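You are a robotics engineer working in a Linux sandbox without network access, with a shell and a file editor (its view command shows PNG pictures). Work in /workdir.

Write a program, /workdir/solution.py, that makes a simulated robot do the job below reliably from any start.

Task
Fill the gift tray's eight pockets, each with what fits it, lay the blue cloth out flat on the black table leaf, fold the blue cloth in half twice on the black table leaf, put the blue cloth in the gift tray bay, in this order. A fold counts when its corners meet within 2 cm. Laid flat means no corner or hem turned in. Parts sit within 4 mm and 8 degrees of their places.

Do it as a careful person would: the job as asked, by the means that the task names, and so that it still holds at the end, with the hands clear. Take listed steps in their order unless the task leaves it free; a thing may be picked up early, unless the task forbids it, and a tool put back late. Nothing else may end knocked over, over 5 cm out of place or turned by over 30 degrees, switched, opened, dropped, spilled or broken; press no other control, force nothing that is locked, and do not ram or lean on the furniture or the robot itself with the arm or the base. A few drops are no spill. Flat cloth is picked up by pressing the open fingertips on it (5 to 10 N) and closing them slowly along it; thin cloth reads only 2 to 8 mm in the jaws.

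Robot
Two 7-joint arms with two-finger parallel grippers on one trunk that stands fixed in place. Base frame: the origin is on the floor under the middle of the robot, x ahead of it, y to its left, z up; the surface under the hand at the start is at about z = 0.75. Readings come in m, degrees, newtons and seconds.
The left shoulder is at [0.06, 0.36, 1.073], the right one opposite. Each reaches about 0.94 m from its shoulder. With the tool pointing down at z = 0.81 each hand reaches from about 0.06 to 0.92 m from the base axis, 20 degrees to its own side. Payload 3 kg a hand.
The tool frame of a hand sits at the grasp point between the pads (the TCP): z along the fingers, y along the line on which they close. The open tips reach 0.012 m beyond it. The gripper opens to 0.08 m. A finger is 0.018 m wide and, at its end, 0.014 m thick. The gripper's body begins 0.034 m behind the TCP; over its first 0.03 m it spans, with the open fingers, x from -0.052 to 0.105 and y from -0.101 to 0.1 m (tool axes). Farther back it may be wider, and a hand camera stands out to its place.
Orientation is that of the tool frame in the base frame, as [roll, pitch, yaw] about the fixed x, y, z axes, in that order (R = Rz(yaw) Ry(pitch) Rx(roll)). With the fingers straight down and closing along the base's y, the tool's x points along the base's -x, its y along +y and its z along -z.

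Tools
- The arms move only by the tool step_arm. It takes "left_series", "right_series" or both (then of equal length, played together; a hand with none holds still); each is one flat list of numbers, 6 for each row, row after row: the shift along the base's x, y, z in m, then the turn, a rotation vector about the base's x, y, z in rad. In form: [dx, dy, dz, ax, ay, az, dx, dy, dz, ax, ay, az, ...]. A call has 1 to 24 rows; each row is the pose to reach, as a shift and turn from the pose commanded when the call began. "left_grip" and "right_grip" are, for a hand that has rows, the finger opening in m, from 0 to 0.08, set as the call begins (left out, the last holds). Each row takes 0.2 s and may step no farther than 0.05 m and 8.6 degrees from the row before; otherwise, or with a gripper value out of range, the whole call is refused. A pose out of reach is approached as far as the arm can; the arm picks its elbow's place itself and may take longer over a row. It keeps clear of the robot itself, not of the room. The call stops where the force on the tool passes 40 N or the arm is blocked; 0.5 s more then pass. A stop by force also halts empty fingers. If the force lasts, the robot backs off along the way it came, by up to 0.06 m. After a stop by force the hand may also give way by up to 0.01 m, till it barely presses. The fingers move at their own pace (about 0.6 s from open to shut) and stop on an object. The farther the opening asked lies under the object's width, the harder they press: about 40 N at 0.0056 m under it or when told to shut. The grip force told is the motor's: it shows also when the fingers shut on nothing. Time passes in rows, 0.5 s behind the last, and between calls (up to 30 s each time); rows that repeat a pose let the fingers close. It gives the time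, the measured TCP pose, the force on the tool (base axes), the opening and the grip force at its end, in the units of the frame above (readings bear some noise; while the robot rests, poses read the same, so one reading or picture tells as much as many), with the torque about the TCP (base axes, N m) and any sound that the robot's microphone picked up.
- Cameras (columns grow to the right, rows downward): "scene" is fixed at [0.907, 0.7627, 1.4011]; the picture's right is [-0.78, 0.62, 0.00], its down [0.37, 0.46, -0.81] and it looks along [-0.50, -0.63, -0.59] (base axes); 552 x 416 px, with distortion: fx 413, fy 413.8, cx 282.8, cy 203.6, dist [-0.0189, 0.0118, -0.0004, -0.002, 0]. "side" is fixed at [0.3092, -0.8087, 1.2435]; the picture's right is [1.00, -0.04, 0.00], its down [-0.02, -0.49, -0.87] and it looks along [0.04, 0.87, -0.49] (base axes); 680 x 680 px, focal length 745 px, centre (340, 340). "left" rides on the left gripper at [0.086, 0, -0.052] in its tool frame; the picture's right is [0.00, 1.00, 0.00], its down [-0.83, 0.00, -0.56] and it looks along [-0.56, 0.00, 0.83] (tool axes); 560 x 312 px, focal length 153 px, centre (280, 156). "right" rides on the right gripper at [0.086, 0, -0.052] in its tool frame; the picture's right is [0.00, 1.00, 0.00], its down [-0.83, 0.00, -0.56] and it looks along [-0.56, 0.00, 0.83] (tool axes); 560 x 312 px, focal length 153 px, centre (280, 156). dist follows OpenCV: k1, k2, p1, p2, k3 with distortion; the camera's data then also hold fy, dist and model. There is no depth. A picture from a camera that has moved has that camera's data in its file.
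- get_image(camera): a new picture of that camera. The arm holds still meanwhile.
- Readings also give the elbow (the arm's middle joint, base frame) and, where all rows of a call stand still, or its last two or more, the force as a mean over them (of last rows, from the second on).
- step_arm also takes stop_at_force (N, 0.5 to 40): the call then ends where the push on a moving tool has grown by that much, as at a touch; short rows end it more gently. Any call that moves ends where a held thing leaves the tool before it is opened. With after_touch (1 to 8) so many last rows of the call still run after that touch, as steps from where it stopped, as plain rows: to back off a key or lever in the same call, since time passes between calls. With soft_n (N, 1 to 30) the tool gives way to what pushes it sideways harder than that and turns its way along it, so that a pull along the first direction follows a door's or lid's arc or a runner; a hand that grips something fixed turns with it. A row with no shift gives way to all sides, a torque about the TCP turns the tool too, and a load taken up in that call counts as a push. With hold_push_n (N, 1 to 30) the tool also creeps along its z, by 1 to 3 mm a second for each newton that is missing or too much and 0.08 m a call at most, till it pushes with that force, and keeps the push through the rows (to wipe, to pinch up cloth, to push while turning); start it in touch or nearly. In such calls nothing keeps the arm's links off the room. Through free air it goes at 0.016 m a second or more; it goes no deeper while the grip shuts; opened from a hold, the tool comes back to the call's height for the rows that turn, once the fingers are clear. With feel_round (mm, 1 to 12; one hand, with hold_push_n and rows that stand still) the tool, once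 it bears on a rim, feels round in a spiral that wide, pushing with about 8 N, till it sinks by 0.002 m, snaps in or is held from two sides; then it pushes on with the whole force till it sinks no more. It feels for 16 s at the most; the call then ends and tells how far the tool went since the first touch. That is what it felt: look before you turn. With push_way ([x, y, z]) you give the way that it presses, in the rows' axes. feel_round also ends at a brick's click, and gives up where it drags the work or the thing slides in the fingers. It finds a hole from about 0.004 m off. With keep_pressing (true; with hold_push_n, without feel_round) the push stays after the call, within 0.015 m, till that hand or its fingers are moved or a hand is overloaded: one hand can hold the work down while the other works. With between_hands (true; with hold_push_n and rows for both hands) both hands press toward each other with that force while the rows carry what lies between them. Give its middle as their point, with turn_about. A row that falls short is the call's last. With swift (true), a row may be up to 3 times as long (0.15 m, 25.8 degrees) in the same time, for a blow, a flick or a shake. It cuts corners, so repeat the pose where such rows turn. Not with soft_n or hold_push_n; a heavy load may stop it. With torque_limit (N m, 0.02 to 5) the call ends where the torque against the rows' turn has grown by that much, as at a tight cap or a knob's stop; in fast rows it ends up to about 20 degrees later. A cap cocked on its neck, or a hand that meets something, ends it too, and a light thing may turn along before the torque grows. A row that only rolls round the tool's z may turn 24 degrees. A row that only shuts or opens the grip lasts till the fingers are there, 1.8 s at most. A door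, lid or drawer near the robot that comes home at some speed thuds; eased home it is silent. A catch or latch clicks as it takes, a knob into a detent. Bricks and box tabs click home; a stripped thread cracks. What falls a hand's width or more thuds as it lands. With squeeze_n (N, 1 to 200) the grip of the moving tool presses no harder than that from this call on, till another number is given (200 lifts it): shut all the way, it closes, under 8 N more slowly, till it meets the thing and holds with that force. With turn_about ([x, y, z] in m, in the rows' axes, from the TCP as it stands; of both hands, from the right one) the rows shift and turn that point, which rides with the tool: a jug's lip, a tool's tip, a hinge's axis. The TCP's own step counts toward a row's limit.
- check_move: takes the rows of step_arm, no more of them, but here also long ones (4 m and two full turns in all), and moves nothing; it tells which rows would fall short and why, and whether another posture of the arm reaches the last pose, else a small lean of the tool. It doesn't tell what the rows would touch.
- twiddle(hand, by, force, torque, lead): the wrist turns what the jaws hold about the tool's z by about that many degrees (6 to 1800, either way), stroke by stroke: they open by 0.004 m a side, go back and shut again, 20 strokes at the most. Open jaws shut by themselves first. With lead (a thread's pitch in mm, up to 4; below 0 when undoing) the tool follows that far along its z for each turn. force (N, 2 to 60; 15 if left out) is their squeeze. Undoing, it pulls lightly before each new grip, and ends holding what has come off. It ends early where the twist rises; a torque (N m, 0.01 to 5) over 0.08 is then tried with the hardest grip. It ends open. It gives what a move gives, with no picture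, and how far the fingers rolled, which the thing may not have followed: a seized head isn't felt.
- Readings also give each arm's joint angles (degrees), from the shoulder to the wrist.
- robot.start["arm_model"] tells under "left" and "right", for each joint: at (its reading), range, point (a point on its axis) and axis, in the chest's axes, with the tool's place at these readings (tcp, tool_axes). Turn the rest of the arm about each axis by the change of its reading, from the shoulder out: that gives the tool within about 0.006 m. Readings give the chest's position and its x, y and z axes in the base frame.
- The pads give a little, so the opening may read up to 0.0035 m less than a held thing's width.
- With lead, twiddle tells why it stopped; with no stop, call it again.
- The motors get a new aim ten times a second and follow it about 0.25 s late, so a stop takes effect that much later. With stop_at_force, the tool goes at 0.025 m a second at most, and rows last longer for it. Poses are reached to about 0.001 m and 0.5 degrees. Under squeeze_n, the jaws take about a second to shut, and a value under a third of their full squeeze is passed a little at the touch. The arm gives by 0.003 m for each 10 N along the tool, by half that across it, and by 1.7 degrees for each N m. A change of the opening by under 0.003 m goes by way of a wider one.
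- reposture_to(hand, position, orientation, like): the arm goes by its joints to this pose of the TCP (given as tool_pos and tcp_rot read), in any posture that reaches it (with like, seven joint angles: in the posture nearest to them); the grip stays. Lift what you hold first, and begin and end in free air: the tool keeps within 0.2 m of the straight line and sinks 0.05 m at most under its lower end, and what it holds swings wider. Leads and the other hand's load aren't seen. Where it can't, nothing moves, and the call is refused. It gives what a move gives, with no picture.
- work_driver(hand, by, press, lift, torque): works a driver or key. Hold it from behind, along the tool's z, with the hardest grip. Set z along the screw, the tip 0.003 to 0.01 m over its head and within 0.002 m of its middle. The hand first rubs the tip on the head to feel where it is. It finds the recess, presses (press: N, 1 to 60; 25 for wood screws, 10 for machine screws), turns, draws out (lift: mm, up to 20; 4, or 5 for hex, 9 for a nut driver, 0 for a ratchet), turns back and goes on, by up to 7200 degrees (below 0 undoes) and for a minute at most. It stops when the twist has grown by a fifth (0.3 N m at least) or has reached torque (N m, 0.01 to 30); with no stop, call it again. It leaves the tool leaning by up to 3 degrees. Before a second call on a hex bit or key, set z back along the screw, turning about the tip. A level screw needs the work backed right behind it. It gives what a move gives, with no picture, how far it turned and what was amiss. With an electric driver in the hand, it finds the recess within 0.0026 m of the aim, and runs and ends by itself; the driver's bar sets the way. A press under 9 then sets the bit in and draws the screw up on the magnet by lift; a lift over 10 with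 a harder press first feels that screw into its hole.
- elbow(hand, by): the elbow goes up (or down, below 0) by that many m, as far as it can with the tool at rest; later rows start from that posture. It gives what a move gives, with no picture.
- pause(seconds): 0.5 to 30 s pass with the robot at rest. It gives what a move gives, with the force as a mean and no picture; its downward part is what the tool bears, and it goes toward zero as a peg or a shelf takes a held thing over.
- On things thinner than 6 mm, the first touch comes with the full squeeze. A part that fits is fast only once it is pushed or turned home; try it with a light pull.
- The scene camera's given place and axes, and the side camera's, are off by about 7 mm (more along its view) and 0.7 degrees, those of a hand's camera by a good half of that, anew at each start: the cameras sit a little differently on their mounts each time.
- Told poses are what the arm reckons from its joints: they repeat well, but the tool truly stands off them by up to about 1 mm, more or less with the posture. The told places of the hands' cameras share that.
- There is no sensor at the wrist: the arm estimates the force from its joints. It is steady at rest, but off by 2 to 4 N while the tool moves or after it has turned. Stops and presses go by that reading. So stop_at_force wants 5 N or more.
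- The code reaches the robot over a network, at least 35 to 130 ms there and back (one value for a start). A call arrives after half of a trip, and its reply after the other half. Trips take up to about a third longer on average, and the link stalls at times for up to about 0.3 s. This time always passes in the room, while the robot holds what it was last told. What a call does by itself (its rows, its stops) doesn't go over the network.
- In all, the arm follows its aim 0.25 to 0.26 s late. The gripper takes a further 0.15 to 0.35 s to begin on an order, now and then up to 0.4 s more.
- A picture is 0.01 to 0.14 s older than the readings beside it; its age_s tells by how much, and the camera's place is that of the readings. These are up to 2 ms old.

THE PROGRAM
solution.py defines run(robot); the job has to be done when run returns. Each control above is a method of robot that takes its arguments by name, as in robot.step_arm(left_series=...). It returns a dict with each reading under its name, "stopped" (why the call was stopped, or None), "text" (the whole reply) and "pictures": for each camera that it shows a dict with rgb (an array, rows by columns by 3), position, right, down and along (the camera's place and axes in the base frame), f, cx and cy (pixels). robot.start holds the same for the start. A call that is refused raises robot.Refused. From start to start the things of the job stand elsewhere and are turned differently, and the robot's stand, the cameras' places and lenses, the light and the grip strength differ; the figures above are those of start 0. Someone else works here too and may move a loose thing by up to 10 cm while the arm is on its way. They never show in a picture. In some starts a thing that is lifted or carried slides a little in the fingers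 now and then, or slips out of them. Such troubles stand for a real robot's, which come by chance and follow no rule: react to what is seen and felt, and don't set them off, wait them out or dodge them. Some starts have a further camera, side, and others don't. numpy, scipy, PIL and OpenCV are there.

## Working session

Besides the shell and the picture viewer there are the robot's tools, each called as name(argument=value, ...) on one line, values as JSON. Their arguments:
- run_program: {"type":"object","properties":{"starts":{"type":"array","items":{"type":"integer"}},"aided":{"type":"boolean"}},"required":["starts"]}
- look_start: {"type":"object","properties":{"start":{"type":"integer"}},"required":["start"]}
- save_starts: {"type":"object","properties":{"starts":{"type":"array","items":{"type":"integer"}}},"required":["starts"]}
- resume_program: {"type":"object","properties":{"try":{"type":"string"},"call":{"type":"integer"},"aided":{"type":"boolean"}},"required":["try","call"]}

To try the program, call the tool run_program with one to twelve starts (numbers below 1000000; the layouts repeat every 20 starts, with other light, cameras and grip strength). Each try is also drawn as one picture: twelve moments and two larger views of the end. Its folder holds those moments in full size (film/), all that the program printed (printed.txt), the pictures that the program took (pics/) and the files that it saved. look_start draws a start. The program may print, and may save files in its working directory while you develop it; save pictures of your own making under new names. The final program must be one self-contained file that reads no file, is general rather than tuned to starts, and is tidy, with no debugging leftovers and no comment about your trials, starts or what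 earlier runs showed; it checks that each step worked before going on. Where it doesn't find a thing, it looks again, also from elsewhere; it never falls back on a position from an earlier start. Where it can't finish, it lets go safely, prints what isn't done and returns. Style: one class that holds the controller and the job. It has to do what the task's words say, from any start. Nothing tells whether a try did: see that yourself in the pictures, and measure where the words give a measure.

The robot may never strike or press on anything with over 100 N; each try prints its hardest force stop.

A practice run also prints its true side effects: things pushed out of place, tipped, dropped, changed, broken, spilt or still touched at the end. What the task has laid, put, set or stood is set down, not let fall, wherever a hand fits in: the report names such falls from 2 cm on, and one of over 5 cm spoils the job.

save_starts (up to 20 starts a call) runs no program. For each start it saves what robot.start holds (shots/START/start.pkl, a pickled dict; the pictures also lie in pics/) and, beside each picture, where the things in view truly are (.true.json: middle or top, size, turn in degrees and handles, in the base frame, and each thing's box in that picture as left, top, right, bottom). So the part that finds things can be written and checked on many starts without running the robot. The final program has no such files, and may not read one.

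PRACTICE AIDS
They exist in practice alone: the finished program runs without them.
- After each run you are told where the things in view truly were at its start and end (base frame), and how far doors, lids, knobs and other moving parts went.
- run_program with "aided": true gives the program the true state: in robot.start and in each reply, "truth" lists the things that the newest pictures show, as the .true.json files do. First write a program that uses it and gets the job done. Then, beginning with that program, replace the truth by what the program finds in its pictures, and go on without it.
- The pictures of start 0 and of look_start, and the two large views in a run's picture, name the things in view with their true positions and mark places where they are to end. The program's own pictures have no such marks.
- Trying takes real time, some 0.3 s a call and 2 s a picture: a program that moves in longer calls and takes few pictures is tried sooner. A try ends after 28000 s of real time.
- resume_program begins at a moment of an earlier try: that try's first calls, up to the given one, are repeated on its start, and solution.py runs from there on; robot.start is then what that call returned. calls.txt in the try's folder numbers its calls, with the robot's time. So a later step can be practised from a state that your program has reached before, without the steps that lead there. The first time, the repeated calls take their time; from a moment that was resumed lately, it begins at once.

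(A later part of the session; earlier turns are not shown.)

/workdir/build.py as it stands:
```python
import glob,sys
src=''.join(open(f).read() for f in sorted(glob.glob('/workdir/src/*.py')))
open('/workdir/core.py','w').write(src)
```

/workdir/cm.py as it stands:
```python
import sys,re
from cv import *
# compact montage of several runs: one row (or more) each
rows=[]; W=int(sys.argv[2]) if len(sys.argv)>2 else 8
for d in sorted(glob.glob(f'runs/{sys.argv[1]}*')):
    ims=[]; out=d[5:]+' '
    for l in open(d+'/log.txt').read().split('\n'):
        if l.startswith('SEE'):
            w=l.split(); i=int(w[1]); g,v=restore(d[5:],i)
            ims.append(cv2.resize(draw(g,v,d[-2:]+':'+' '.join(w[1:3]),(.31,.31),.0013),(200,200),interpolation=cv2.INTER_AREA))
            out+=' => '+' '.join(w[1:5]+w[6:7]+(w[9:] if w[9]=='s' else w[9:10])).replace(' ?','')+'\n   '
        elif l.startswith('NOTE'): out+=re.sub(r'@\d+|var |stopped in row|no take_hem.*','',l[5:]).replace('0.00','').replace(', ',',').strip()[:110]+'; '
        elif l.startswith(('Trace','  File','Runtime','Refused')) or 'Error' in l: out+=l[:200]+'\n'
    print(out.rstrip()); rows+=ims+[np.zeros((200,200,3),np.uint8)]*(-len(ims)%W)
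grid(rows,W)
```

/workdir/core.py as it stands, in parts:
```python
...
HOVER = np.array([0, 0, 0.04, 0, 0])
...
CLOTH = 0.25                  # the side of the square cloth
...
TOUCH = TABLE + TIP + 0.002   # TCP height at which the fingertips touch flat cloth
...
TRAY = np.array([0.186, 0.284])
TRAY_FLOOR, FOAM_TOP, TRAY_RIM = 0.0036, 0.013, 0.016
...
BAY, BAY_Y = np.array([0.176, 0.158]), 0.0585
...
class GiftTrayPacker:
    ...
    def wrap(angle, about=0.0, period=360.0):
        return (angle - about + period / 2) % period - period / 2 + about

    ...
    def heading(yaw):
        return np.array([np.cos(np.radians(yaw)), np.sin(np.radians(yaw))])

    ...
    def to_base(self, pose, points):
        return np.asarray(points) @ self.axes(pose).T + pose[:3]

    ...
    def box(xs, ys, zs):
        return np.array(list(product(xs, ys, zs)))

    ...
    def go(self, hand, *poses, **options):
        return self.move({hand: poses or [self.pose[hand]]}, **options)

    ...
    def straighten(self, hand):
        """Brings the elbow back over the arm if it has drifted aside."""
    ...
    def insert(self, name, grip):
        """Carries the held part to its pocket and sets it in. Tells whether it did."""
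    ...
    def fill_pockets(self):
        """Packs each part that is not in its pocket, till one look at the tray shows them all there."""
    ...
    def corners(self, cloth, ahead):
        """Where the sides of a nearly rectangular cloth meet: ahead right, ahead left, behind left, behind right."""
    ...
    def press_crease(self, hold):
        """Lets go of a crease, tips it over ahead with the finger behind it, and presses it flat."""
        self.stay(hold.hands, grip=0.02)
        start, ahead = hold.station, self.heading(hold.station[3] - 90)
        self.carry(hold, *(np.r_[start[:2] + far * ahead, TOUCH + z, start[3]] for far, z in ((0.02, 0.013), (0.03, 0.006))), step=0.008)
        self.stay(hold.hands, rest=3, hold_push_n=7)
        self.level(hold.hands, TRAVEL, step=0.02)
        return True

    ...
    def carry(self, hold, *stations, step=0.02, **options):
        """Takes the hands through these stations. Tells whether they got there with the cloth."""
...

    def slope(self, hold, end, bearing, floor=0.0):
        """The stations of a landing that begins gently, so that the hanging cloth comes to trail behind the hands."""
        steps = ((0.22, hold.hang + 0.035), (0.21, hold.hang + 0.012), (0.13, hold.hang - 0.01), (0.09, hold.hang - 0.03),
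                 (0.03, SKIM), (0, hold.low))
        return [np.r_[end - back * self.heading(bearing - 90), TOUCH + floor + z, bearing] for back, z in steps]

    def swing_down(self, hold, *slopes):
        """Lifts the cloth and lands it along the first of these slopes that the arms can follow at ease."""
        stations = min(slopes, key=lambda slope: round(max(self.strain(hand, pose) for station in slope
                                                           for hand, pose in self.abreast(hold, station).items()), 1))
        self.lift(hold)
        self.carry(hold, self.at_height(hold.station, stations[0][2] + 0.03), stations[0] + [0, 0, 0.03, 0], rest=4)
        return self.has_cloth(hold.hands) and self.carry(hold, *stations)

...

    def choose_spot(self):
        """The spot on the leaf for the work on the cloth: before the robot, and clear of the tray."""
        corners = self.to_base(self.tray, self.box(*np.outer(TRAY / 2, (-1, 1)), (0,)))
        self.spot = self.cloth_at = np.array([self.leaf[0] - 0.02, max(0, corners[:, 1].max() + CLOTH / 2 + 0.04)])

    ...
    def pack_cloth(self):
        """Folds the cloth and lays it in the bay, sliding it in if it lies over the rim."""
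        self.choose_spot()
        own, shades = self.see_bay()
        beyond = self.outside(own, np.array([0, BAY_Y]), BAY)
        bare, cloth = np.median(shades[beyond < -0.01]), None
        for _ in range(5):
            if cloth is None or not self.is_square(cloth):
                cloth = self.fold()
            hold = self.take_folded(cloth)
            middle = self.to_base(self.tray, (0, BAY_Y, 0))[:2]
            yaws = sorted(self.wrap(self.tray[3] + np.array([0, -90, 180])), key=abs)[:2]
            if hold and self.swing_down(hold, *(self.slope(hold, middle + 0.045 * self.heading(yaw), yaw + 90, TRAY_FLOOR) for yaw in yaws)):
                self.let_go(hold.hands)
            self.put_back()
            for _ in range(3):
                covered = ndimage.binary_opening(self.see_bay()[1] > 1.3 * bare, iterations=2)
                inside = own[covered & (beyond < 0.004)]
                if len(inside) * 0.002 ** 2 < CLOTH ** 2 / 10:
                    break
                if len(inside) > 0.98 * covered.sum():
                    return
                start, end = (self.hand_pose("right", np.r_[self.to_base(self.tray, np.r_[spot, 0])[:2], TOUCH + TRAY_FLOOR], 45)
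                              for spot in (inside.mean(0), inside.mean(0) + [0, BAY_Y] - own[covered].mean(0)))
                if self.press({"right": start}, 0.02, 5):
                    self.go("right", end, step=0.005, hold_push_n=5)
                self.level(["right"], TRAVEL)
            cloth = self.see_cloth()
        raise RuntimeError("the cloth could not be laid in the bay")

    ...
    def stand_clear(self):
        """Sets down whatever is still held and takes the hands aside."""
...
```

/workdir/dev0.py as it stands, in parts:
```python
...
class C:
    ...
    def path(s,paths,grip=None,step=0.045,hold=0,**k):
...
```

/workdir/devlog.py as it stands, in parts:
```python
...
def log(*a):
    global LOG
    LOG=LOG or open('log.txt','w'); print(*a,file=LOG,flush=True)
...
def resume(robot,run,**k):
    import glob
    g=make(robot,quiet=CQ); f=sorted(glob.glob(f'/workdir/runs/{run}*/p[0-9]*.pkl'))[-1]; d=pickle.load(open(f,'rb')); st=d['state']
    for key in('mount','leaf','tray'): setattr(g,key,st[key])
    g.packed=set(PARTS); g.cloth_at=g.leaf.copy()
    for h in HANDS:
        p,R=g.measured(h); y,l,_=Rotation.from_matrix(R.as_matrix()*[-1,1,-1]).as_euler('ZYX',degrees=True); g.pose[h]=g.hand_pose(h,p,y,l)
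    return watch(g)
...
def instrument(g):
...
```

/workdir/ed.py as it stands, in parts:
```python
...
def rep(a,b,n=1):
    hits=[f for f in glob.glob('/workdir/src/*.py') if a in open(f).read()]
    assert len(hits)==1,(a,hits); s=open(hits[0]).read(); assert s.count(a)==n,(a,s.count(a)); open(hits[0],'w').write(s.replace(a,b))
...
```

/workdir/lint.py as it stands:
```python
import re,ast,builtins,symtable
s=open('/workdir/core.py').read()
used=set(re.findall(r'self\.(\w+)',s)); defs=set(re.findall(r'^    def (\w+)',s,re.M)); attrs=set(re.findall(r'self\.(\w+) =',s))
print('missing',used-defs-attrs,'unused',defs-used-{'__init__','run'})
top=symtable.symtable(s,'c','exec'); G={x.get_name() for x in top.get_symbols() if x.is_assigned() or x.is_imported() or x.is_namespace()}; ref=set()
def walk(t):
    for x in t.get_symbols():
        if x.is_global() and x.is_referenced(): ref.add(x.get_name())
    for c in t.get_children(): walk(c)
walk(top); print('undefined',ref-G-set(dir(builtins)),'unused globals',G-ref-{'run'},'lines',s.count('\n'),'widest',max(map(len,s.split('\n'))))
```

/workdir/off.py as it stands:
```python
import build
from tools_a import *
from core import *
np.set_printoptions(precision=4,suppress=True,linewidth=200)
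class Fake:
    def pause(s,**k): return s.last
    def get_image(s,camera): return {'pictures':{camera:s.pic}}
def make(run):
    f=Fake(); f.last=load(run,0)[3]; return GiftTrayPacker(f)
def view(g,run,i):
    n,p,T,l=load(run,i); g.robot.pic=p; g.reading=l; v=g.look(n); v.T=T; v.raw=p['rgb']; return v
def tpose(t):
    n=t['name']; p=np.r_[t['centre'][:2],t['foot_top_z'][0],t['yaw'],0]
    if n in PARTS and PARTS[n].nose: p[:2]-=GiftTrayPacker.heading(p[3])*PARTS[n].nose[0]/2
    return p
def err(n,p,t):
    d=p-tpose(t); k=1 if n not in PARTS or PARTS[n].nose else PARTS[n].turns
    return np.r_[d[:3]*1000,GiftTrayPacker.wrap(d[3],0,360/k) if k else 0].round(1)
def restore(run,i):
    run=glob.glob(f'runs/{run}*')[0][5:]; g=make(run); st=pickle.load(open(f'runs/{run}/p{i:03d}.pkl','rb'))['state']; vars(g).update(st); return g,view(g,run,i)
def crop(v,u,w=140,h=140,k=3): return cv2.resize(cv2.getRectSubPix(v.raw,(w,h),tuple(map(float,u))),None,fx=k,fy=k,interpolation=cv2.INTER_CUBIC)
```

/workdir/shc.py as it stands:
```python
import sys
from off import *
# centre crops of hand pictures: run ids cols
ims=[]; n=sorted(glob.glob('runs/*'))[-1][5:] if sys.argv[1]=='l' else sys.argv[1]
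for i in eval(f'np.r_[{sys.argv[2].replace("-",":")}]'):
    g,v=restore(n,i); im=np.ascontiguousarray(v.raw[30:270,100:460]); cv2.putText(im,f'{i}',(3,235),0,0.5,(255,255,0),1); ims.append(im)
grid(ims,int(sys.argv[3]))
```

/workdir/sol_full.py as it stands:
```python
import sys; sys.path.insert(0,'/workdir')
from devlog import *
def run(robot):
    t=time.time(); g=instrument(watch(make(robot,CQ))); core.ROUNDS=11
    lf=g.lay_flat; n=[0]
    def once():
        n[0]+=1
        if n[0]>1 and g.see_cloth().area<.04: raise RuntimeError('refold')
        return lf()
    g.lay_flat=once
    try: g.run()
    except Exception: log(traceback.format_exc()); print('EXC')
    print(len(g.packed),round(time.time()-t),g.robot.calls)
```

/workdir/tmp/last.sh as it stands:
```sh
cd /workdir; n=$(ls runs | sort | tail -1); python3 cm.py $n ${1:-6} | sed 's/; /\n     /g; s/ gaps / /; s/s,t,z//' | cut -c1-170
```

View /workdir/tmp/a.png

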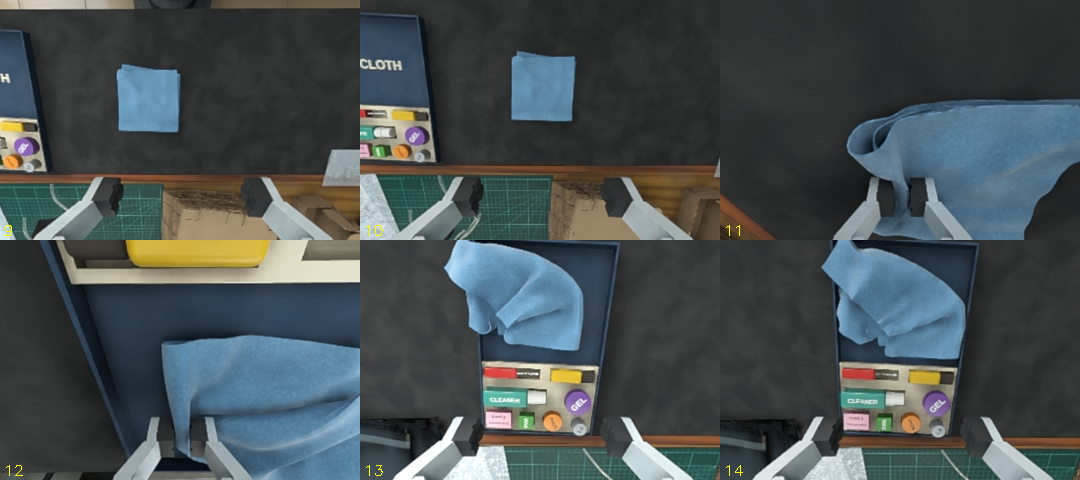

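```bash
cd /workdir; cat ed.py; cat > tmp/e.py <<'EOF'
import sys; sys.path.insert(0,'/workdir')
from ed import *
rep('''    def choose_spot(self):''','''    def tow(self, hold):
        """Draws the folded cloth along the leaf and over the rim into the bay. It never hangs, so no ply drops out."""
        way = self.wrap(self.tray[3], -90, 90)
        middle = self.to_base(self.tray, (0, BAY_Y, 0))[:2]
        rim = ((self.tray_corners() - middle) @ self.heading(way)).min()
        steps = (rim - 0.07, 0.012), (rim - 0.03, 0.034), (-0.04, 0.034), (0.038, TRAY_FLOOR + 0.005))
        return self.carry(hold, hold.station + [0, 0, 0.008, 0],
                          *(np.r_[middle + far * self.heading(way), TOUCH + z, way + 90] for far, z in steps), step=0.012)

    def tray_corners(self):
        return self.to_base(self.tray, self.box(*np.outer(TRAY / 2, (-1, 1)), (0,)))[:, :2]

    def choose_spot(self):'''.replace('steps = (rim','steps = ((rim'))
rep('''        corners = self.to_base(self.tray, self.box(*np.outer(TRAY / 2, (-1, 1)), (0,)))
        self.spot = self.cloth_at = np.array([self.leaf[0] - 0.02, max(0, corners[:, 1].max() + CLOTH / 2 + 0.04)])''','''        self.spot = self.cloth_at = np.array([self.leaf[0] - 0.02, max(0, self.tray_corners()[:, 1].max() + CLOTH / 2 + 0.04)])''')
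rep('''            middle = self.to_base(self.tray, (0, BAY_Y, 0))[:2]
            yaws = sorted(self.wrap(self.tray[3] + np.array([0, -90, 180])), key=abs)[:2]
            if hold and self.swing_down(hold, *(self.slope(hold, middle + 0.045 * self.heading(yaw), yaw + 90, TRAY_FLOOR) for yaw in yaws)):
''','''            if hold and self.tow(hold):
''')
rep('def slope(self, hold, end, bearing, floor=0.0):','def slope(self, hold, end, bearing):')
rep('TOUCH + floor + z','TOUCH + z')
EOF
python3 tmp/e.py; python3 build.py; python3 lint.py
cat > solution.py <<'EOF'
import sys; sys.path.insert(0,'/workdir')
from exp2 import *
def run(robot):
    try:
        g=instrument(resume(robot,'047_start79')); core.ROUNDS=2
        g.fold=g.see_cloth
        g.pack_cloth(); g.fill_pockets(); g.stand_clear()
        g.reading=robot.elbow(hand='right',by=-.1); log('NOTE',g.reading['right_joint angles']); g.straighten('right'); log('NOTE',g.reading['right_joint angles'],g.reading['right_tool_pos']); g.go('right',g.pose['right']+HOVER); log('NOTE',g.reading['right_tool_pos'],g.reading['right_tcp_rot'])
    except Exception: log(traceback.format_exc()); print('EXC')
EOF
tail -32 runs/059_start79/calls.txt | head -12 | cut -c1-120; grep -c . runs/059_start79/calls.txt; head -3 runs/059_start79/calls.txt | cut -c1-200
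```

```text
import glob
def rep(a,b,n=1):
    hits=[f for f in glob.glob('/workdir/src/*.py') if a in open(f).read()]
    assert len(hits)==1,(a,hits); s=open(hits[0]).read(); assert s.count(a)==n,(a,s.count(a)); open(hits[0],'w').write(s.replace(a,b))
def method(name,text):
    import re
    for f in glob.glob('/workdir/src/*.py'):
        s=open(f).read(); m=re.search(r'^(    @staticmethod\n)?    def '+name+r'\(.*?(?=^    (?:def |@|# -)|^def |\Z)',s,re.S|re.M)
        if m:
            open(f,'w').write(s[:m.start()]+(text.strip('\n')+'\n\n' if text else '')+s[m.end():]); return
    raise KeyError(name)
missing set() unused set()
undefined set() unused globals set() lines 1392 widest 137
387 659.6 s step_arm
388 665.6 s step_arm
389 667.2 s step_arm
390 667.5 s get_image
391 670.9 s step_arm
392 673.2 s step_arm
393 674.6 s step_arm
394 676.6 s step_arm
395 677.5 s step_arm
396 680.9 s step_arm
397 681.0 s get_image
398 684.2 s step_arm
418
1 1.1 s pause
2 2.9 s step_arm
3 2.9 s get_image
```

resume_program(try="059_start79", call=369, aided=true)

```text
start 79: the program ran to its end; ended at 678 s after 32 calls; force stops 0; side effects: none; picture: runs/060_start79/film.png
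truly, at the start (base frame, m): gift tray middle [0.58, -0.331, 0.758], turned 87.0 degrees; cleaner bottle middle [0.672, 0.016, 0.763], turned -86.0 degrees; mini driver middle [0.463, 0.165, 0.758], turned -165.0 degrees; lens brush middle [0.599, 0.19, 0.759], turned 42.0 degrees; gel pot middle [0.464, 0.07, 0.761], turned -25.0 degrees; pad pot middle [0.678, 0.185, 0.76], turned 44.0 degrees; screw vial middle [0.734, 0.078, 0.763], turned 171.0 degrees; hook box middle [0.607, 0.063, 0.759], turned -133.0 degrees; wax cube middle [0.573, 0.333, 0.761], turned 33.0 degrees; blue cloth middle [0.56, -0.078, 0.764], its own corners [[0.536, 0.016, 0.751], [0.543, -0.088, 0.75], [0.607, -0.204, 0.751], [0.629, 0.003, 0.751]], 39% lying open; black table leaf top [0.568, -0.05, 0.75], turned -90.0 degrees; gift tray bay top [0.521, -0.328, 0.753], turned 87.0 degrees; left temple arm middle [0.8, -0.209, 0.779], turned to -0.0 degrees (shut 85.0, open 0.0); corner tab middle [0.804, 0.162, 0.805], turned to 0.0 degrees (shut 0.0, open 90.0); corner tab middle [0.803, 0.16, 0.803], turned to 0.0 degrees (shut 0.0, open 90.0); box near end wall middle [0.796, 0.116, 0.806], turned to 3.0 degrees (shut 0.0, open 90.0)
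truly, at the end (base frame, m): gift tray middle [0.578, -0.333, 0.758], turned 87.0 degrees; cleaner bottle middle [0.65, -0.373, 0.767], turned 87.0 degrees; mini driver middle [0.612, -0.377, 0.762], turned 87.0 degrees; lens brush middle [0.617, -0.283, 0.763], turned 87.0 degrees; gel pot middle [0.658, -0.275, 0.765], turned 137.0 degrees; pad pot middle [0.693, -0.313, 0.764], turned 23.0 degrees; screw vial middle [0.701, -0.27, 0.767], turned 150.0 degrees; hook box middle [0.69, -0.402, 0.763], turned -93.0 degrees; wax cube middle [0.692, -0.357, 0.765], turned -3.0 degrees; blue cloth middle [0.524, -0.328, 0.758], its own corners [[0.486, -0.255, 0.755], [0.474, -0.266, 0.755], [0.476, -0.264, 0.755], [0.476, -0.266, 0.755]], 26% lying open; black table leaf top [0.568, -0.05, 0.75], turned -90.0 degrees; gift tray bay top [0.519, -0.33, 0.753], turned 87.0 degrees; torn plastic bag middle [0.715, 0.484, 0.752], its own corners [[0.671, 0.383, 0.752], [0.763, 0.383, 0.751], [0.763, 0.593, 0.753], [0.671, 0.593, 0.753]], 100% lying open
truly, parts that move: left temple arm turns from 85 (shut) to 0 (open) degrees: -0 at the start, -0 to -0 on the way, -0 at the end; corner tab turns from 0 (shut) to 90 (open) degrees: 0 at the start, 0 to 5 on the way, 5 at the end; corner tab turns from 0 (shut) to 90 (open) degrees: 0 at the start, 0 to 0 on the way, 0 at the end; box near end wall turns from 0 (shut) to 90 (open) degrees: 3 at the start, 0 to 3 on the way, 0 at the end; box near end wall turns from 0 (shut) to 90 (open) degrees: 3 at the start, 3 to 3 on the way, 3 at the end; box near end wall turns from 0 (shut) to 90 (open) degrees: 0 at the start, 0 to 0 on the way, 0 at the end; right temple arm turns from 88 (shut) to 0 (open) degrees: 0 at the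 start, 0 to 0 on the way, 0 at the end
```

```bash
cd /workdir; sh tmp/last.sh | head -30; python3 shc.py l 1-7 3
```

```text
060_start79 bay 0  [314. -31.   4.] MAX 21 top 19 1.36
      => 1 SQUARE @6 0.26 [129,135] s [-11,1,0,8] t [7,-1,-2,-3] z [1,1,2,1] MAX 21
   take_folded
     regrip 2  [96] [-105,-93,-94,-87] [-49,-57,-57,-58] [1,1,2,1] 1
     landed 3  [28] [-111,-98,-101,-100] [-34,-46,-44,-43] [5,5,5,5] 8
     bay 4  [ 3. -7.  8.] MAX 16 top 22 2.72
     [-100.9,-52.4,60.3,147.2,46.1,72.6,-71.3]
     [-33.4,-25.2,-1.1,150.9,-0.4,54.2,-34.1] [0.3804,-0.58,1.03]
     [0.38,-0.5802,1.0699] [179.9,0.3,179.8];Traceback (most recent call last):
  File "/workdir/shc.py", line 6, in <module>
    g,v=restore(n,i); im=np.ascontiguousarray(v.raw[30:270,100:460]); cv2.putText(im,f'{i}',(3,235),0,0.5,(255,255,0),1); ims.append(im)
        ~~~~~~~^^^^^
  File "/workdir/off.py", line 20, in restore
    run=glob.glob(f'runs/{run}*')[0][5:]; g=make(run); st=pickle.load(open(f'runs/{run}/p{i:03d}.pkl','rb'))['state']; vars(g).update(st); return g,view(g,run,i)
                                                                      ~~~~^^^^^^^^^^^^^^^^^^^^^^^^^^^^^^^^^
FileNotFoundError: [Errno 2] No such file or directory: 'runs/060_start79/p006.pkl'
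```

View /workdir/tmp/a.png

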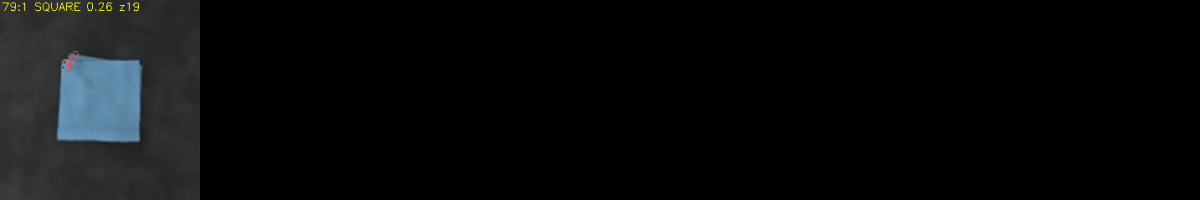

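```bash
cd /workdir; cp sol_full.py solution.py; cp -r src tmp/src_060
```

```text
(no output)
```

run_program(starts=[80,81,82,83,84,85,86,87,88,89,90,91], aided=true)

```text
start 80: the program ran to its end; ended at 1423 s after 727 calls; force stops 0; side effects: none; picture: runs/061_start80/film.png
truly, at the start (base frame, m): gift tray middle [0.382, -0.228, 0.758], turned -7.0 degrees; cleaner bottle middle [0.398, 0.32, 0.763], turned -135.0 degrees; mini driver middle [0.54, 0.131, 0.758], turned -135.0 degrees; lens brush middle [0.529, 0.256, 0.759], turned -170.0 degrees; gel pot middle [0.429, 0.208, 0.761], turned -27.0 degrees; pad pot middle [0.492, 0.573, 0.76], turned -49.0 degrees; screw vial middle [0.584, 0.356, 0.763], turned 23.0 degrees; hook box middle [0.517, 0.337, 0.759], turned -8.0 degrees; wax cube middle [0.374, 0.414, 0.761], turned -104.0 degrees; blue cloth middle [0.392, 0.049, 0.765], its own corners [[0.362, 0.155, 0.751], [0.368, 0.041, 0.75], [0.42, -0.065, 0.751], [0.458, 0.119, 0.751]], 35% lying open; black table leaf top [0.418, 0.1, 0.75], turned -90.0 degrees; gift tray bay top [0.389, -0.17, 0.753], turned -7.0 degrees; corner tab middle [0.654, 0.312, 0.805], turned to 0.0 degrees (shut 0.0, open 90.0); corner tab middle [0.653, 0.31, 0.803], turned to 0.0 degrees (shut 0.0, open 90.0); lid ear middle [0.662, 0.356, 0.804], turned to 0.0 degrees (shut 0.0, open 90.0); lid ear middle [0.661, 0.354, 0.802], turned to 0.0 degrees (shut 0.0, open 90.0)
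truly, at the end (base frame, m): gift tray middle [0.38, -0.231, 0.758], turned -6.0 degrees; cleaner bottle middle [0.336, -0.301, 0.767], turned -6.0 degrees; mini driver middle [0.334, -0.263, 0.762], turned -6.0 degrees; lens brush middle [0.427, -0.274, 0.763], turned -6.0 degrees; gel pot middle [0.432, -0.315, 0.765], turned 42.0 degrees; pad pot middle [0.391, -0.348, 0.764], turned -78.0 degrees; screw vial middle [0.434, -0.358, 0.767], turned -5.0 degrees; hook box middle [0.304, -0.339, 0.763], turned -6.0 degrees; wax cube middle [0.349, -0.345, 0.765], turned 84.0 degrees; blue cloth middle [0.39, -0.173, 0.76], its own corners [[0.461, -0.11, 0.755], [0.457, -0.132, 0.767], [0.446, -0.126, 0.756], [0.461, -0.151, 0.755]], 26% lying open; black table leaf top [0.418, 0.1, 0.75], turned -90.0 degrees; gift tray bay top [0.387, -0.172, 0.753], turned -6.0 degrees; torn plastic bag middle [0.566, 0.634, 0.752], its own corners [[0.521, 0.533, 0.752], [0.613, 0.533, 0.751], [0.613, 0.743, 0.753], [0.521, 0.743, 0.753]], 100% lying open; lid ear middle [0.646, 0.516, 0.814], turned to 90.0 degrees (shut 0.0, open 90.0); box near end wall middle [0.641, 0.503, 0.766], turned to 90.0 degrees (shut 0.0, open 90.0); corner tab middle [0.643, 0.489, 0.769], turned to 90.0 degrees (shut 0.0, open 90.0)
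truly, parts that move: corner tab turns from 0 (shut) to 90 (open) degrees: 0 at the start, 0 to 5 on the way, 5 at the end; corner tab turns from 0 (shut) to 90 (open) degrees: 0 at the start, 0 to 0 on the way, 0 at the end; lid ear turns from 0 (shut) to 90 (open) degrees: 0 at the start, 0 to 0 on the way, 0 at the end; lid ear turns from 0 (shut) to 90 (open) degrees: 0 at the start, 0 to 0 on the way, 0 at the end; box near end wall turns from 0 (shut) to 90 (open) degrees: 3 at the start, 3 to 3 on the way, 3 at the end; box near end wall turns from 0 (shut) to 90 (open) degrees: 0 at the start, 0 to 0 on the way, 0 at the end; left temple arm turns from 85 (shut) to 0 (open) degrees: -0 at the start, -0 to -0 on the way, -0 at the end; corner tab turns from 0 (shut) to 90 (open) degrees: 0 at the start, 0 to 90 on the way, 90 at the end
Done: filling the pockets
Done: laying the cloth flat, folding it and putting it in the bay
Done: the last look at the pockets
8 1612 727

start 81: the program ran to its end; ended at 1049 s after 549 calls; force stops 0; side effects: none; picture: runs/061_start81/film.png
truly, at the start (base frame, m): gift tray middle [0.601, -0.296, 0.758], turned -176.0 degrees; cleaner bottle middle [0.518, 0.28, 0.763], turned 78.0 degrees; mini driver middle [0.681, 0.234, 0.758], turned 26.0 degrees; lens brush middle [0.726, 0.116, 0.759], turned 73.0 degrees; gel pot middle [0.786, 0.15, 0.761], turned 84.0 degrees; pad pot middle [0.609, 0.414, 0.76], turned 111.0 degrees; screw vial middle [0.75, 0.051, 0.763], turned -114.0 degrees; hook box middle [0.592, 0.196, 0.759], turned 142.0 degrees; wax cube middle [0.597, 0.361, 0.761], turned 139.0 degrees; blue cloth middle [0.561, 0.006, 0.766], its own corners [[0.554, 0.106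, 0.751], [0.539, 0.008, 0.751], [0.509, -0.045, 0.753], [0.6, 0.002, 0.75]], 26% lying open; black table leaf top [0.618, 0.0, 0.75], turned -90.0 degrees; gift tray bay top [0.604, -0.355, 0.753], turned -176.0 degrees; corner tab middle [0.841, 0.119, 0.807], turned to 5.0 degrees (shut 0.0, open 90.0); box near end wall middle [0.846, 0.166, 0.806], turned to 3.0 degrees (shut 0.0, open 90.0); corner tab middle [0.841, 0.116, 0.804], turned to 0.0 degrees (shut 0.0, open 90.0); corner tab middle [0.854, 0.212, 0.805], turned to 0.0 degrees (shut 0.0, open 90.0)
truly, at the end (base frame, m): gift tray middle [0.602, -0.295, 0.758], turned -177.0 degrees; cleaner bottle middle [0.634, -0.217, 0.767], turned -177.0 degrees; mini driver middle [0.642, -0.255, 0.762], turned -177.0 degrees; lens brush middle [0.549, -0.261, 0.763], turned -177.0 degrees; gel pot middle [0.535, -0.22, 0.765], turned -15.0 degrees; pad pot middle [0.572, -0.181, 0.764], turned 103.0 degrees; screw vial middle [0.528, -0.178, 0.767], turned -167.0 degrees; hook box middle [0.659, -0.175, 0.763], turned -176.0 degrees; wax cube middle [0.613, -0.179, 0.765], turned 94.0 degrees; blue cloth middle [0.608, -0.35, 0.758], its own corners [[0.558, -0.303, 0.768], [0.548, -0.283, 0.755], [0.549, -0.28, 0.755], [0.559, -0.299, 0.757]], 27% lying open; black table leaf top [0.618, 0.0, 0.75], turned -90.0 degrees; gift tray bay top [0.605, -0.354, 0.753], turned -177.0 degrees
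truly, parts that move: corner tab turns from 0 (shut) to 90 (open) degrees: 5 at the start, 0 to 5 on the way, 5 at the end; box near end wall turns from 0 (shut) to 90 (open) degrees: 3 at the start, 0 to 90 on the way, 3 at the end; corner tab turns from 0 (shut) to 90 (open) degrees: 0 at the start, 0 to 0 on the way, 0 at the end; lid ear turns from 0 (shut) to 90 (open) degrees: 90 at the start, 90 to 90 on the way, 90 at the end; lid ear turns from 0 (shut) to 90 (open) degrees: 0 at the start, 0 to 0 on the way, 0 at the end; corner tab turns from 0 (shut) to 90 (open) degrees: 0 at the start, 0 to 90 on the way, 0 at the end; left temple arm turns from 85 (shut) to 0 (open) degrees: -0 at the start, -0 to -0 on the way, -0 at the end; right temple arm turns from 88 (shut) to 0 (open) degrees: 0 at the start, 0 to 0 on the way, 0 at the end
Done: filling the pockets
Done: laying the cloth flat, folding it and putting it in the bay
Done: the last look at the pockets
8 1168 549

start 82: the program ran to its end; ended at 818 s after 464 calls; force stops 0; side effects: none; picture: runs/061_start82/film.png
truly, at the start (base frame, m): gift tray middle [0.501, -0.394, 0.758], turned -176.0 degrees; cleaner bottle middle [0.571, 0.392, 0.763], turned 175.0 degrees; mini driver middle [0.433, 0.393, 0.758], turned 110.0 degrees; lens brush middle [0.416, 0.202, 0.759], turned 98.0 degrees; gel pot middle [0.563, 0.184, 0.761], turned 15.0 degrees; pad pot middle [0.623, 0.299, 0.76], turned -106.0 degrees; screw vial middle [0.623, 0.068, 0.763], turned 162.0 degrees; hook box middle [0.526, 0.094, 0.759], turned 95.0 degrees; wax cube middle [0.553, 0.3, 0.761], turned 92.0 degrees; blue cloth middle [0.475, -0.06, 0.765], its own corners [[0.442, 0.041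, 0.751], [0.433, -0.061, 0.752], [0.502, -0.201, 0.751], [0.554, -0.002, 0.751]], 36% lying open; black table leaf top [0.518, 0.0, 0.75], turned -90.0 degrees; gift tray bay top [0.504, -0.453, 0.753], turned -176.0 degrees; left temple arm middle [0.75, -0.159, 0.779], turned to -0.0 degrees (shut 85.0, open 0.0); box near end wall middle [0.746, 0.166, 0.806], turned to 3.0 degrees (shut 0.0, open 90.0); corner tab middle [0.741, 0.119, 0.807], turned to 5.0 degrees (shut 0.0, open 90.0); corner tab middle [0.741, 0.116, 0.804], turned to 0.0 degrees (shut 0.0, open 90.0)
truly, at the end (base frame, m): gift tray middle [0.5, -0.392, 0.758], turned -177.0 degrees; cleaner bottle middle [0.531, -0.314, 0.767], turned -177.0 degrees; mini driver middle [0.54, -0.352, 0.762], turned -176.0 degrees; lens brush middle [0.447, -0.357, 0.763], turned -176.0 degrees; gel pot middle [0.435, -0.315, 0.765], turned -86.0 degrees; pad pot middle [0.47, -0.278, 0.764], turned -115.0 degrees; screw vial middle [0.426, -0.275, 0.767], turned -29.0 degrees; hook box middle [0.558, -0.271, 0.763], turned -177.0 degrees; wax cube middle [0.512, -0.275, 0.765], turned 93.0 degrees; blue cloth middle [0.516, -0.021, 0.754], its own corners [[0.457, -0.077, 0.752], [0.469, -0.087, 0.759], [0.464, -0.08, 0.753], [0.471, -0.035, 0.751]], 27% lying open; black table leaf top [0.518, 0.0, 0.75], turned -90.0 degrees; gift tray bay top [0.504, -0.451, 0.753], turned -177.0 degrees; torn plastic bag middle [0.666, 0.534, 0.752], its own corners [[0.621, 0.433, 0.752], [0.713, 0.433, 0.751], [0.713, 0.643, 0.753], [0.621, 0.643, 0.753]], 100% lying open
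truly, parts that move: left temple arm turns from 85 (shut) to 0 (open) degrees: -0 at the start, -0 to -0 on the way, -0 at the end; box near end wall turns from 0 (shut) to 90 (open) degrees: 3 at the start, 0 to 90 on the way, 3 at the end; corner tab turns from 0 (shut) to 90 (open) degrees: 5 at the start, 0 to 5 on the way, 5 at the end; corner tab turns from 0 (shut) to 90 (open) degrees: 0 at the start, 0 to 0 on the way, 0 at the end; lid ear turns from 0 (shut) to 90 (open) degrees: 90 at the start, 90 to 90 on the way, 90 at the end; lid ear turns from 0 (shut) to 90 (open) degrees: 0 at the start, 0 to 0 on the way, 0 at the end; corner tab turns from 0 (shut) to 90 (open) degrees: 0 at the start, 0 to 90 on the way, 0 at the end; right temple arm turns from 88 (shut) to 0 (open) degrees: 0 at the start, 0 to 0 on the way, 0 at the end
Done: filling the pockets
Not done: laying the cloth flat, folding it and putting it in the bay; the last look at the pockets (refold)
8 820 464

start 83: the program ran to its end; ended at 2221 s after 1420 calls; force stops 0; side effects: none; picture: runs/061_start83/film.png
truly, at the start (base frame, m): gift tray middle [0.48, -0.348, 0.758], turned 6.0 degrees; cleaner bottle middle [0.388, 0.038, 0.763], turned 84.0 degrees; mini driver middle [0.472, 0.251, 0.758], turned -21.0 degrees; lens brush middle [0.527, 0.126, 0.759], turned -108.0 degrees; gel pot middle [0.653, 0.066, 0.761], turned 140.0 degrees; pad pot middle [0.672, 0.167, 0.76], turned -132.0 degrees; screw vial middle [0.548, 0.396, 0.763], turned 73.0 degrees; hook box middle [0.485, 0.342, 0.759], turned -152.0 degrees; wax cube middle [0.6, 0.17, 0.761], turned -30.0 degrees; blue cloth middle [0.566, -0.02, 0.765], its own corners [[0.513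, 0.067, 0.758], [0.512, -0.047, 0.752], [0.579, -0.131, 0.751], [0.638, 0.053, 0.767]], 36% lying open; black table leaf top [0.518, 0.0, 0.75], turned -90.0 degrees; gift tray bay top [0.473, -0.289, 0.753], turned 6.0 degrees; corner tab middle [0.741, 0.119, 0.807], turned to 5.0 degrees (shut 0.0, open 90.0); box near end wall middle [0.746, 0.166, 0.806], turned to 3.0 degrees (shut 0.0, open 90.0); corner tab middle [0.741, 0.117, 0.804], turned to 0.0 degrees (shut 0.0, open 90.0); box near end wall middle [0.745, 0.164, 0.803], turned to 0.0 degrees (shut 0.0, open 90.0)
truly, at the end (base frame, m): gift tray middle [0.48, -0.345, 0.758], turned 7.0 degrees; cleaner bottle middle [0.452, -0.423, 0.769], turned 8.0 degrees; mini driver middle [0.442, -0.386, 0.762], turned 7.0 degrees; lens brush middle [0.534, -0.376, 0.763], turned 7.0 degrees; gel pot middle [0.551, -0.417, 0.765], turned -138.0 degrees; pad pot middle [0.517, -0.457, 0.764], turned -132.0 degrees; screw vial middle [0.562, -0.457, 0.767], turned 72.0 degrees; hook box middle [0.429, -0.468, 0.763], turned -174.0 degrees; wax cube middle [0.475, -0.463, 0.765], turned -83.0 degrees; blue cloth middle [0.472, -0.274, 0.758], its own corners [[0.415, -0.215, 0.755], [0.408, -0.222, 0.756], [0.4, -0.235, 0.757], [0.407, -0.224, 0.756]], 27% lying open; black table leaf top [0.518, 0.0, 0.75], turned -90.0 degrees; gift tray bay top [0.473, -0.286, 0.753], turned 7.0 degrees; torn plastic bag middle [0.665, 0.534, 0.752], its own corners [[0.621, 0.433, 0.752], [0.713, 0.433, 0.751], [0.713, 0.643, 0.753], [0.621, 0.643, 0.753]], 100% lying open
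truly, parts that move: corner tab turns from 0 (shut) to 90 (open) degrees: 5 at the start, 0 to 5 on the way, 5 at the end; box near end wall turns from 0 (shut) to 90 (open) degrees: 3 at the start, 3 to 3 on the way, 3 at the end; corner tab turns from 0 (shut) to 90 (open) degrees: 0 at the start, 0 to 0 on the way, 0 at the end; box near end wall turns from 0 (shut) to 90 (open) degrees: 0 at the start, 0 to 0 on the way, 0 at the end; lid ear turns from 0 (shut) to 90 (open) degrees: 90 at the start, 90 to 90 on the way, 90 at the end; lid ear turns from 0 (shut) to 90 (open) degrees: 0 at the start, 0 to 0 on the way, 0 at the end; lid ear turns from 0 (shut) to 90 (open) degrees: 0 at the start, 0 to 0 on the way, 0 at the end; corner tab turns from 0 (shut) to 90 (open) degrees: 0 at the start, 0 to 90 on the way, 90 at the end
Done: filling the pockets
Done: laying the cloth flat, folding it and putting it in the bay
Done: the last look at the pockets
8 2274 1420

start 84: the program ran to its end; ended at 762 s after 432 calls; force stops 0; side effects: none; picture: runs/061_start84/film.png
truly, at the start (base frame, m): gift tray middle [0.431, -0.321, 0.758], turned 2.0 degrees; cleaner bottle middle [0.399, 0.472, 0.763], turned 42.0 degrees; mini driver middle [0.379, 0.371, 0.758], turned -107.0 degrees; lens brush middle [0.381, 0.275, 0.759], turned -5.0 degrees; gel pot middle [0.418, 0.161, 0.761], turned -15.0 degrees; pad pot middle [0.572, 0.244, 0.76], turned 84.0 degrees; screw vial middle [0.562, 0.06, 0.763], turned -175.0 degrees; hook box middle [0.64, 0.258, 0.759], turned 75.0 degrees; wax cube middle [0.519, 0.473, 0.761], turned -125.0 degrees; blue cloth middle [0.447, 0.013, 0.765], its own corners [[0.418, 0.115, 0.751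], [0.424, -0.003, 0.752], [0.398, -0.062, 0.752], [0.484, 0.005, 0.751]], 30% lying open; black table leaf top [0.468, 0.05, 0.75], turned -90.0 degrees; gift tray bay top [0.428, -0.262, 0.753], turned 2.0 degrees; left temple arm middle [0.7, -0.109, 0.779], turned to -0.0 degrees (shut 85.0, open 0.0); corner tab middle [0.704, 0.262, 0.805], turned to 0.0 degrees (shut 0.0, open 90.0); corner tab middle [0.703, 0.26, 0.803], turned to 0.0 degrees (shut 0.0, open 90.0); box near end wall middle [0.696, 0.216, 0.806], turned to 3.0 degrees (shut 0.0, open 90.0)
truly, at the end (base frame, m): gift tray middle [0.429, -0.324, 0.758], turned 3.0 degrees; cleaner bottle middle [0.396, -0.4, 0.767], turned 3.0 degrees; mini driver middle [0.388, -0.363, 0.762], turned 3.0 degrees; lens brush middle [0.481, -0.359, 0.763], turned 3.0 degrees; gel pot middle [0.494, -0.401, 0.765], turned 48.0 degrees; pad pot middle [0.459, -0.438, 0.764], turned 74.0 degrees; screw vial middle [0.503, -0.442, 0.767], turned 173.0 degrees; hook box middle [0.37, -0.443, 0.763], turned 3.0 degrees; wax cube middle [0.417, -0.441, 0.765], turned -177.0 degrees; blue cloth middle [0.427, -0.265, 0.758], its own corners [[0.368, -0.209, 0.755], [0.365, -0.211, 0.755], [0.368, -0.21, 0.766], [0.368, -0.209, 0.756]], 25% lying open; black table leaf top [0.468, 0.05, 0.75], turned -90.0 degrees; gift tray bay top [0.426, -0.265, 0.753], turned 3.0 degrees; torn plastic bag middle [0.616, 0.584, 0.752], its own corners [[0.571, 0.483, 0.752], [0.663, 0.483, 0.751], [0.663, 0.693, 0.753], [0.571, 0.693, 0.753]], 100% lying open; lid ear middle [0.696, 0.466, 0.814], turned to 90.0 degrees (shut 0.0, open 90.0); corner tab middle [0.693, 0.467, 0.769], turned to 90.0 degrees (shut 0.0, open 90.0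); box near end wall middle [0.691, 0.453, 0.766], turned to 90.0 degrees (shut 0.0, open 90.0)
truly, parts that move: left temple arm turns from 85 (shut) to 0 (open) degrees: -0 at the start, -0 to -0 on the way, -0 at the end; corner tab turns from 0 (shut) to 90 (open) degrees: 0 at the start, 0 to 5 on the way, 5 at the end; corner tab turns from 0 (shut) to 90 (open) degrees: 0 at the start, 0 to 0 on the way, 0 at the end; box near end wall turns from 0 (shut) to 90 (open) degrees: 3 at the start, 0 to 90 on the way, 90 at the end; lid ear turns from 0 (shut) to 90 (open) degrees: 0 at the start, 0 to 0 on the way, 0 at the end; lid ear turns from 0 (shut) to 90 (open) degrees: 0 at the start, 0 to 0 on the way, 0 at the end; corner tab turns from 0 (shut) to 90 (open) degrees: 0 at the start, 0 to 90 on the way, 90 at the end; box near end wall turns from 0 (shut) to 90 (open) degrees: 3 at the start, 3 to 3 on the way, 3 at the end
Done: filling the pockets
Done: laying the cloth flat, folding it and putting it in the bay
Done: the last look at the pockets
8 886 432

start 85: the program ran to its end; ended at 701 s after 412 calls; force stops 0; side effects: none; picture: runs/061_start85/film.png
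truly, at the start (base frame, m): gift tray middle [0.426, -0.285, 0.758], turned 166.0 degrees; cleaner bottle middle [0.419, 0.17, 0.763], turned -120.0 degrees; mini driver middle [0.55, 0.384, 0.758], turned 95.0 degrees; lens brush middle [0.613, 0.249, 0.759], turned 14.0 degrees; gel pot middle [0.432, 0.323, 0.761], turned 164.0 degrees; pad pot middle [0.348, 0.289, 0.76], turned 175.0 degrees; screw vial middle [0.607, 0.09, 0.763], turned -82.0 degrees; hook box middle [0.513, 0.243, 0.759], turned 151.0 degrees; wax cube middle [0.566, 0.029, 0.761], turned 156.0 degrees; blue cloth middle [0.46, 0.022, 0.764], its own corners [[0.436, 0.116, 0.751], [0.443, 0.012, 0.75], [0.505, -0.105, 0.751], [0.529, 0.103, 0.751]], 39% lying open; black table leaf top [0.468, 0.05, 0.75], turned -90.0 degrees; gift tray bay top [0.411, -0.342, 0.753], turned 166.0 degrees; box near end wall middle [0.696, 0.216, 0.806], turned to 3.0 degrees (shut 0.0, open 90.0); box near end wall middle [0.695, 0.214, 0.803], turned to 0.0 degrees (shut 0.0, open 90.0); corner tab middle [0.704, 0.262, 0.805], turned to 0.0 degrees (shut 0.0, open 90.0); corner tab middle [0.703, 0.26, 0.803], turned to 0.0 degrees (shut 0.0, open 90.0)
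truly, at the end (base frame, m): gift tray middle [0.426, -0.283, 0.758], turned 166.0 degrees; cleaner bottle middle [0.479, -0.219, 0.767], turned 166.0 degrees; mini driver middle [0.476, -0.257, 0.762], turned 166.0 degrees; lens brush middle [0.385, -0.235, 0.763], turned 167.0 degrees; gel pot middle [0.384, -0.191, 0.765], turned 31.0 degrees; pad pot middle [0.431, -0.165, 0.764], turned -35.0 degrees; screw vial middle [0.386, -0.153, 0.769], turned 55.0 degrees; hook box middle [0.516, -0.186, 0.763], turned 167.0 degrees; wax cube middle [0.471, -0.175, 0.765], turned -14.0 degrees; blue cloth middle [0.406, -0.327, 0.758], its own corners [[0.364, -0.256, 0.758], [0.361, -0.267, 0.76], [0.359, -0.253, 0.757], [0.362, -0.257, 0.757]], 25% lying open; black table leaf top [0.468, 0.05, 0.75], turned -90.0 degrees; gift tray bay top [0.412, -0.341, 0.753], turned 166.0 degrees; torn plastic bag middle [0.616, 0.584, 0.752], its own corners [[0.571, 0.483, 0.752], [0.663, 0.483, 0.751], [0.663, 0.693, 0.753], [0.571, 0.693, 0.753]], 100% lying open; lid ear middle [0.696, 0.466, 0.814], turned to 90.0 degrees (shut 0.0, open 90.0)
truly, parts that move: box near end wall turns from 0 (shut) to 90 (open) degrees: 3 at the start, 3 to 3 on the way, 3 at the end; box near end wall turns from 0 (shut) to 90 (open) degrees: 0 at the start, 0 to 0 on the way, 0 at the end; corner tab turns from 0 (shut) to 90 (open) degrees: 0 at the start, 0 to 5 on the way, 5 at the end; corner tab turns from 0 (shut) to 90 (open) degrees: 0 at the start, 0 to 0 on the way, 0 at the end; lid ear turns from 0 (shut) to 90 (open) degrees: 0 at the start, 0 to 0 on the way, 0 at the end; lid ear turns from 0 (shut) to 90 (open) degrees: 0 at the start, 0 to 0 on the way, 0 at the end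; left temple arm turns from 85 (shut) to 0 (open) degrees: -0 at the start, -0 to -0 on the way, -0 at the end; right temple arm turns from 88 (shut) to 0 (open) degrees: 0 at the start, 0 to 0 on the way, 0 at the end
Done: filling the pockets
Done: laying the cloth flat, folding it and putting it in the bay
Done: the last look at the pockets
8 768 412

start 86: the program ran to its end; ended at 1484 s after 872 calls; force stops 0; side effects: none; picture: runs/061_start86/film.png
truly, at the start (base frame, m): gift tray middle [0.389, -0.338, 0.758], turned 3.0 degrees; cleaner bottle middle [0.33, 0.39, 0.763], turned -174.0 degrees; mini driver middle [0.341, 0.51, 0.758], turned 68.0 degrees; lens brush middle [0.563, 0.141, 0.759], turned -96.0 degrees; gel pot middle [0.496, 0.373, 0.761], turned 3.0 degrees; pad pot middle [0.279, 0.334, 0.76], turned -123.0 degrees; screw vial middle [0.574, 0.288, 0.763], turned -46.0 degrees; hook box middle [0.338, 0.236, 0.759], turned -13.0 degrees; wax cube middle [0.295, -0.015, 0.761], turned 41.0 degrees; blue cloth middle [0.452, 0.026, 0.766], its own corners [[0.393, 0.118, 0.751], [0.427, 0.004, 0.752], [0.448, -0.039, 0.774], [0.494, 0.109, 0.751]], 31% lying open; black table leaf top [0.418, 0.05, 0.75], turned -90.0 degrees; gift tray bay top [0.386, -0.279, 0.753], turned 3.0 degrees; lid ear middle [0.662, 0.306, 0.804], turned to 0.0 degrees (shut 0.0, open 90.0); corner tab middle [0.654, 0.262, 0.805], turned to 0.0 degrees (shut 0.0, open 90.0); box near end wall middle [0.646, 0.216, 0.806], turned to 3.0 degrees (shut 0.0, open 90.0); box near end wall middle [0.645, 0.214, 0.803], turned to 0.0 degrees (shut 0.0, open 90.0)
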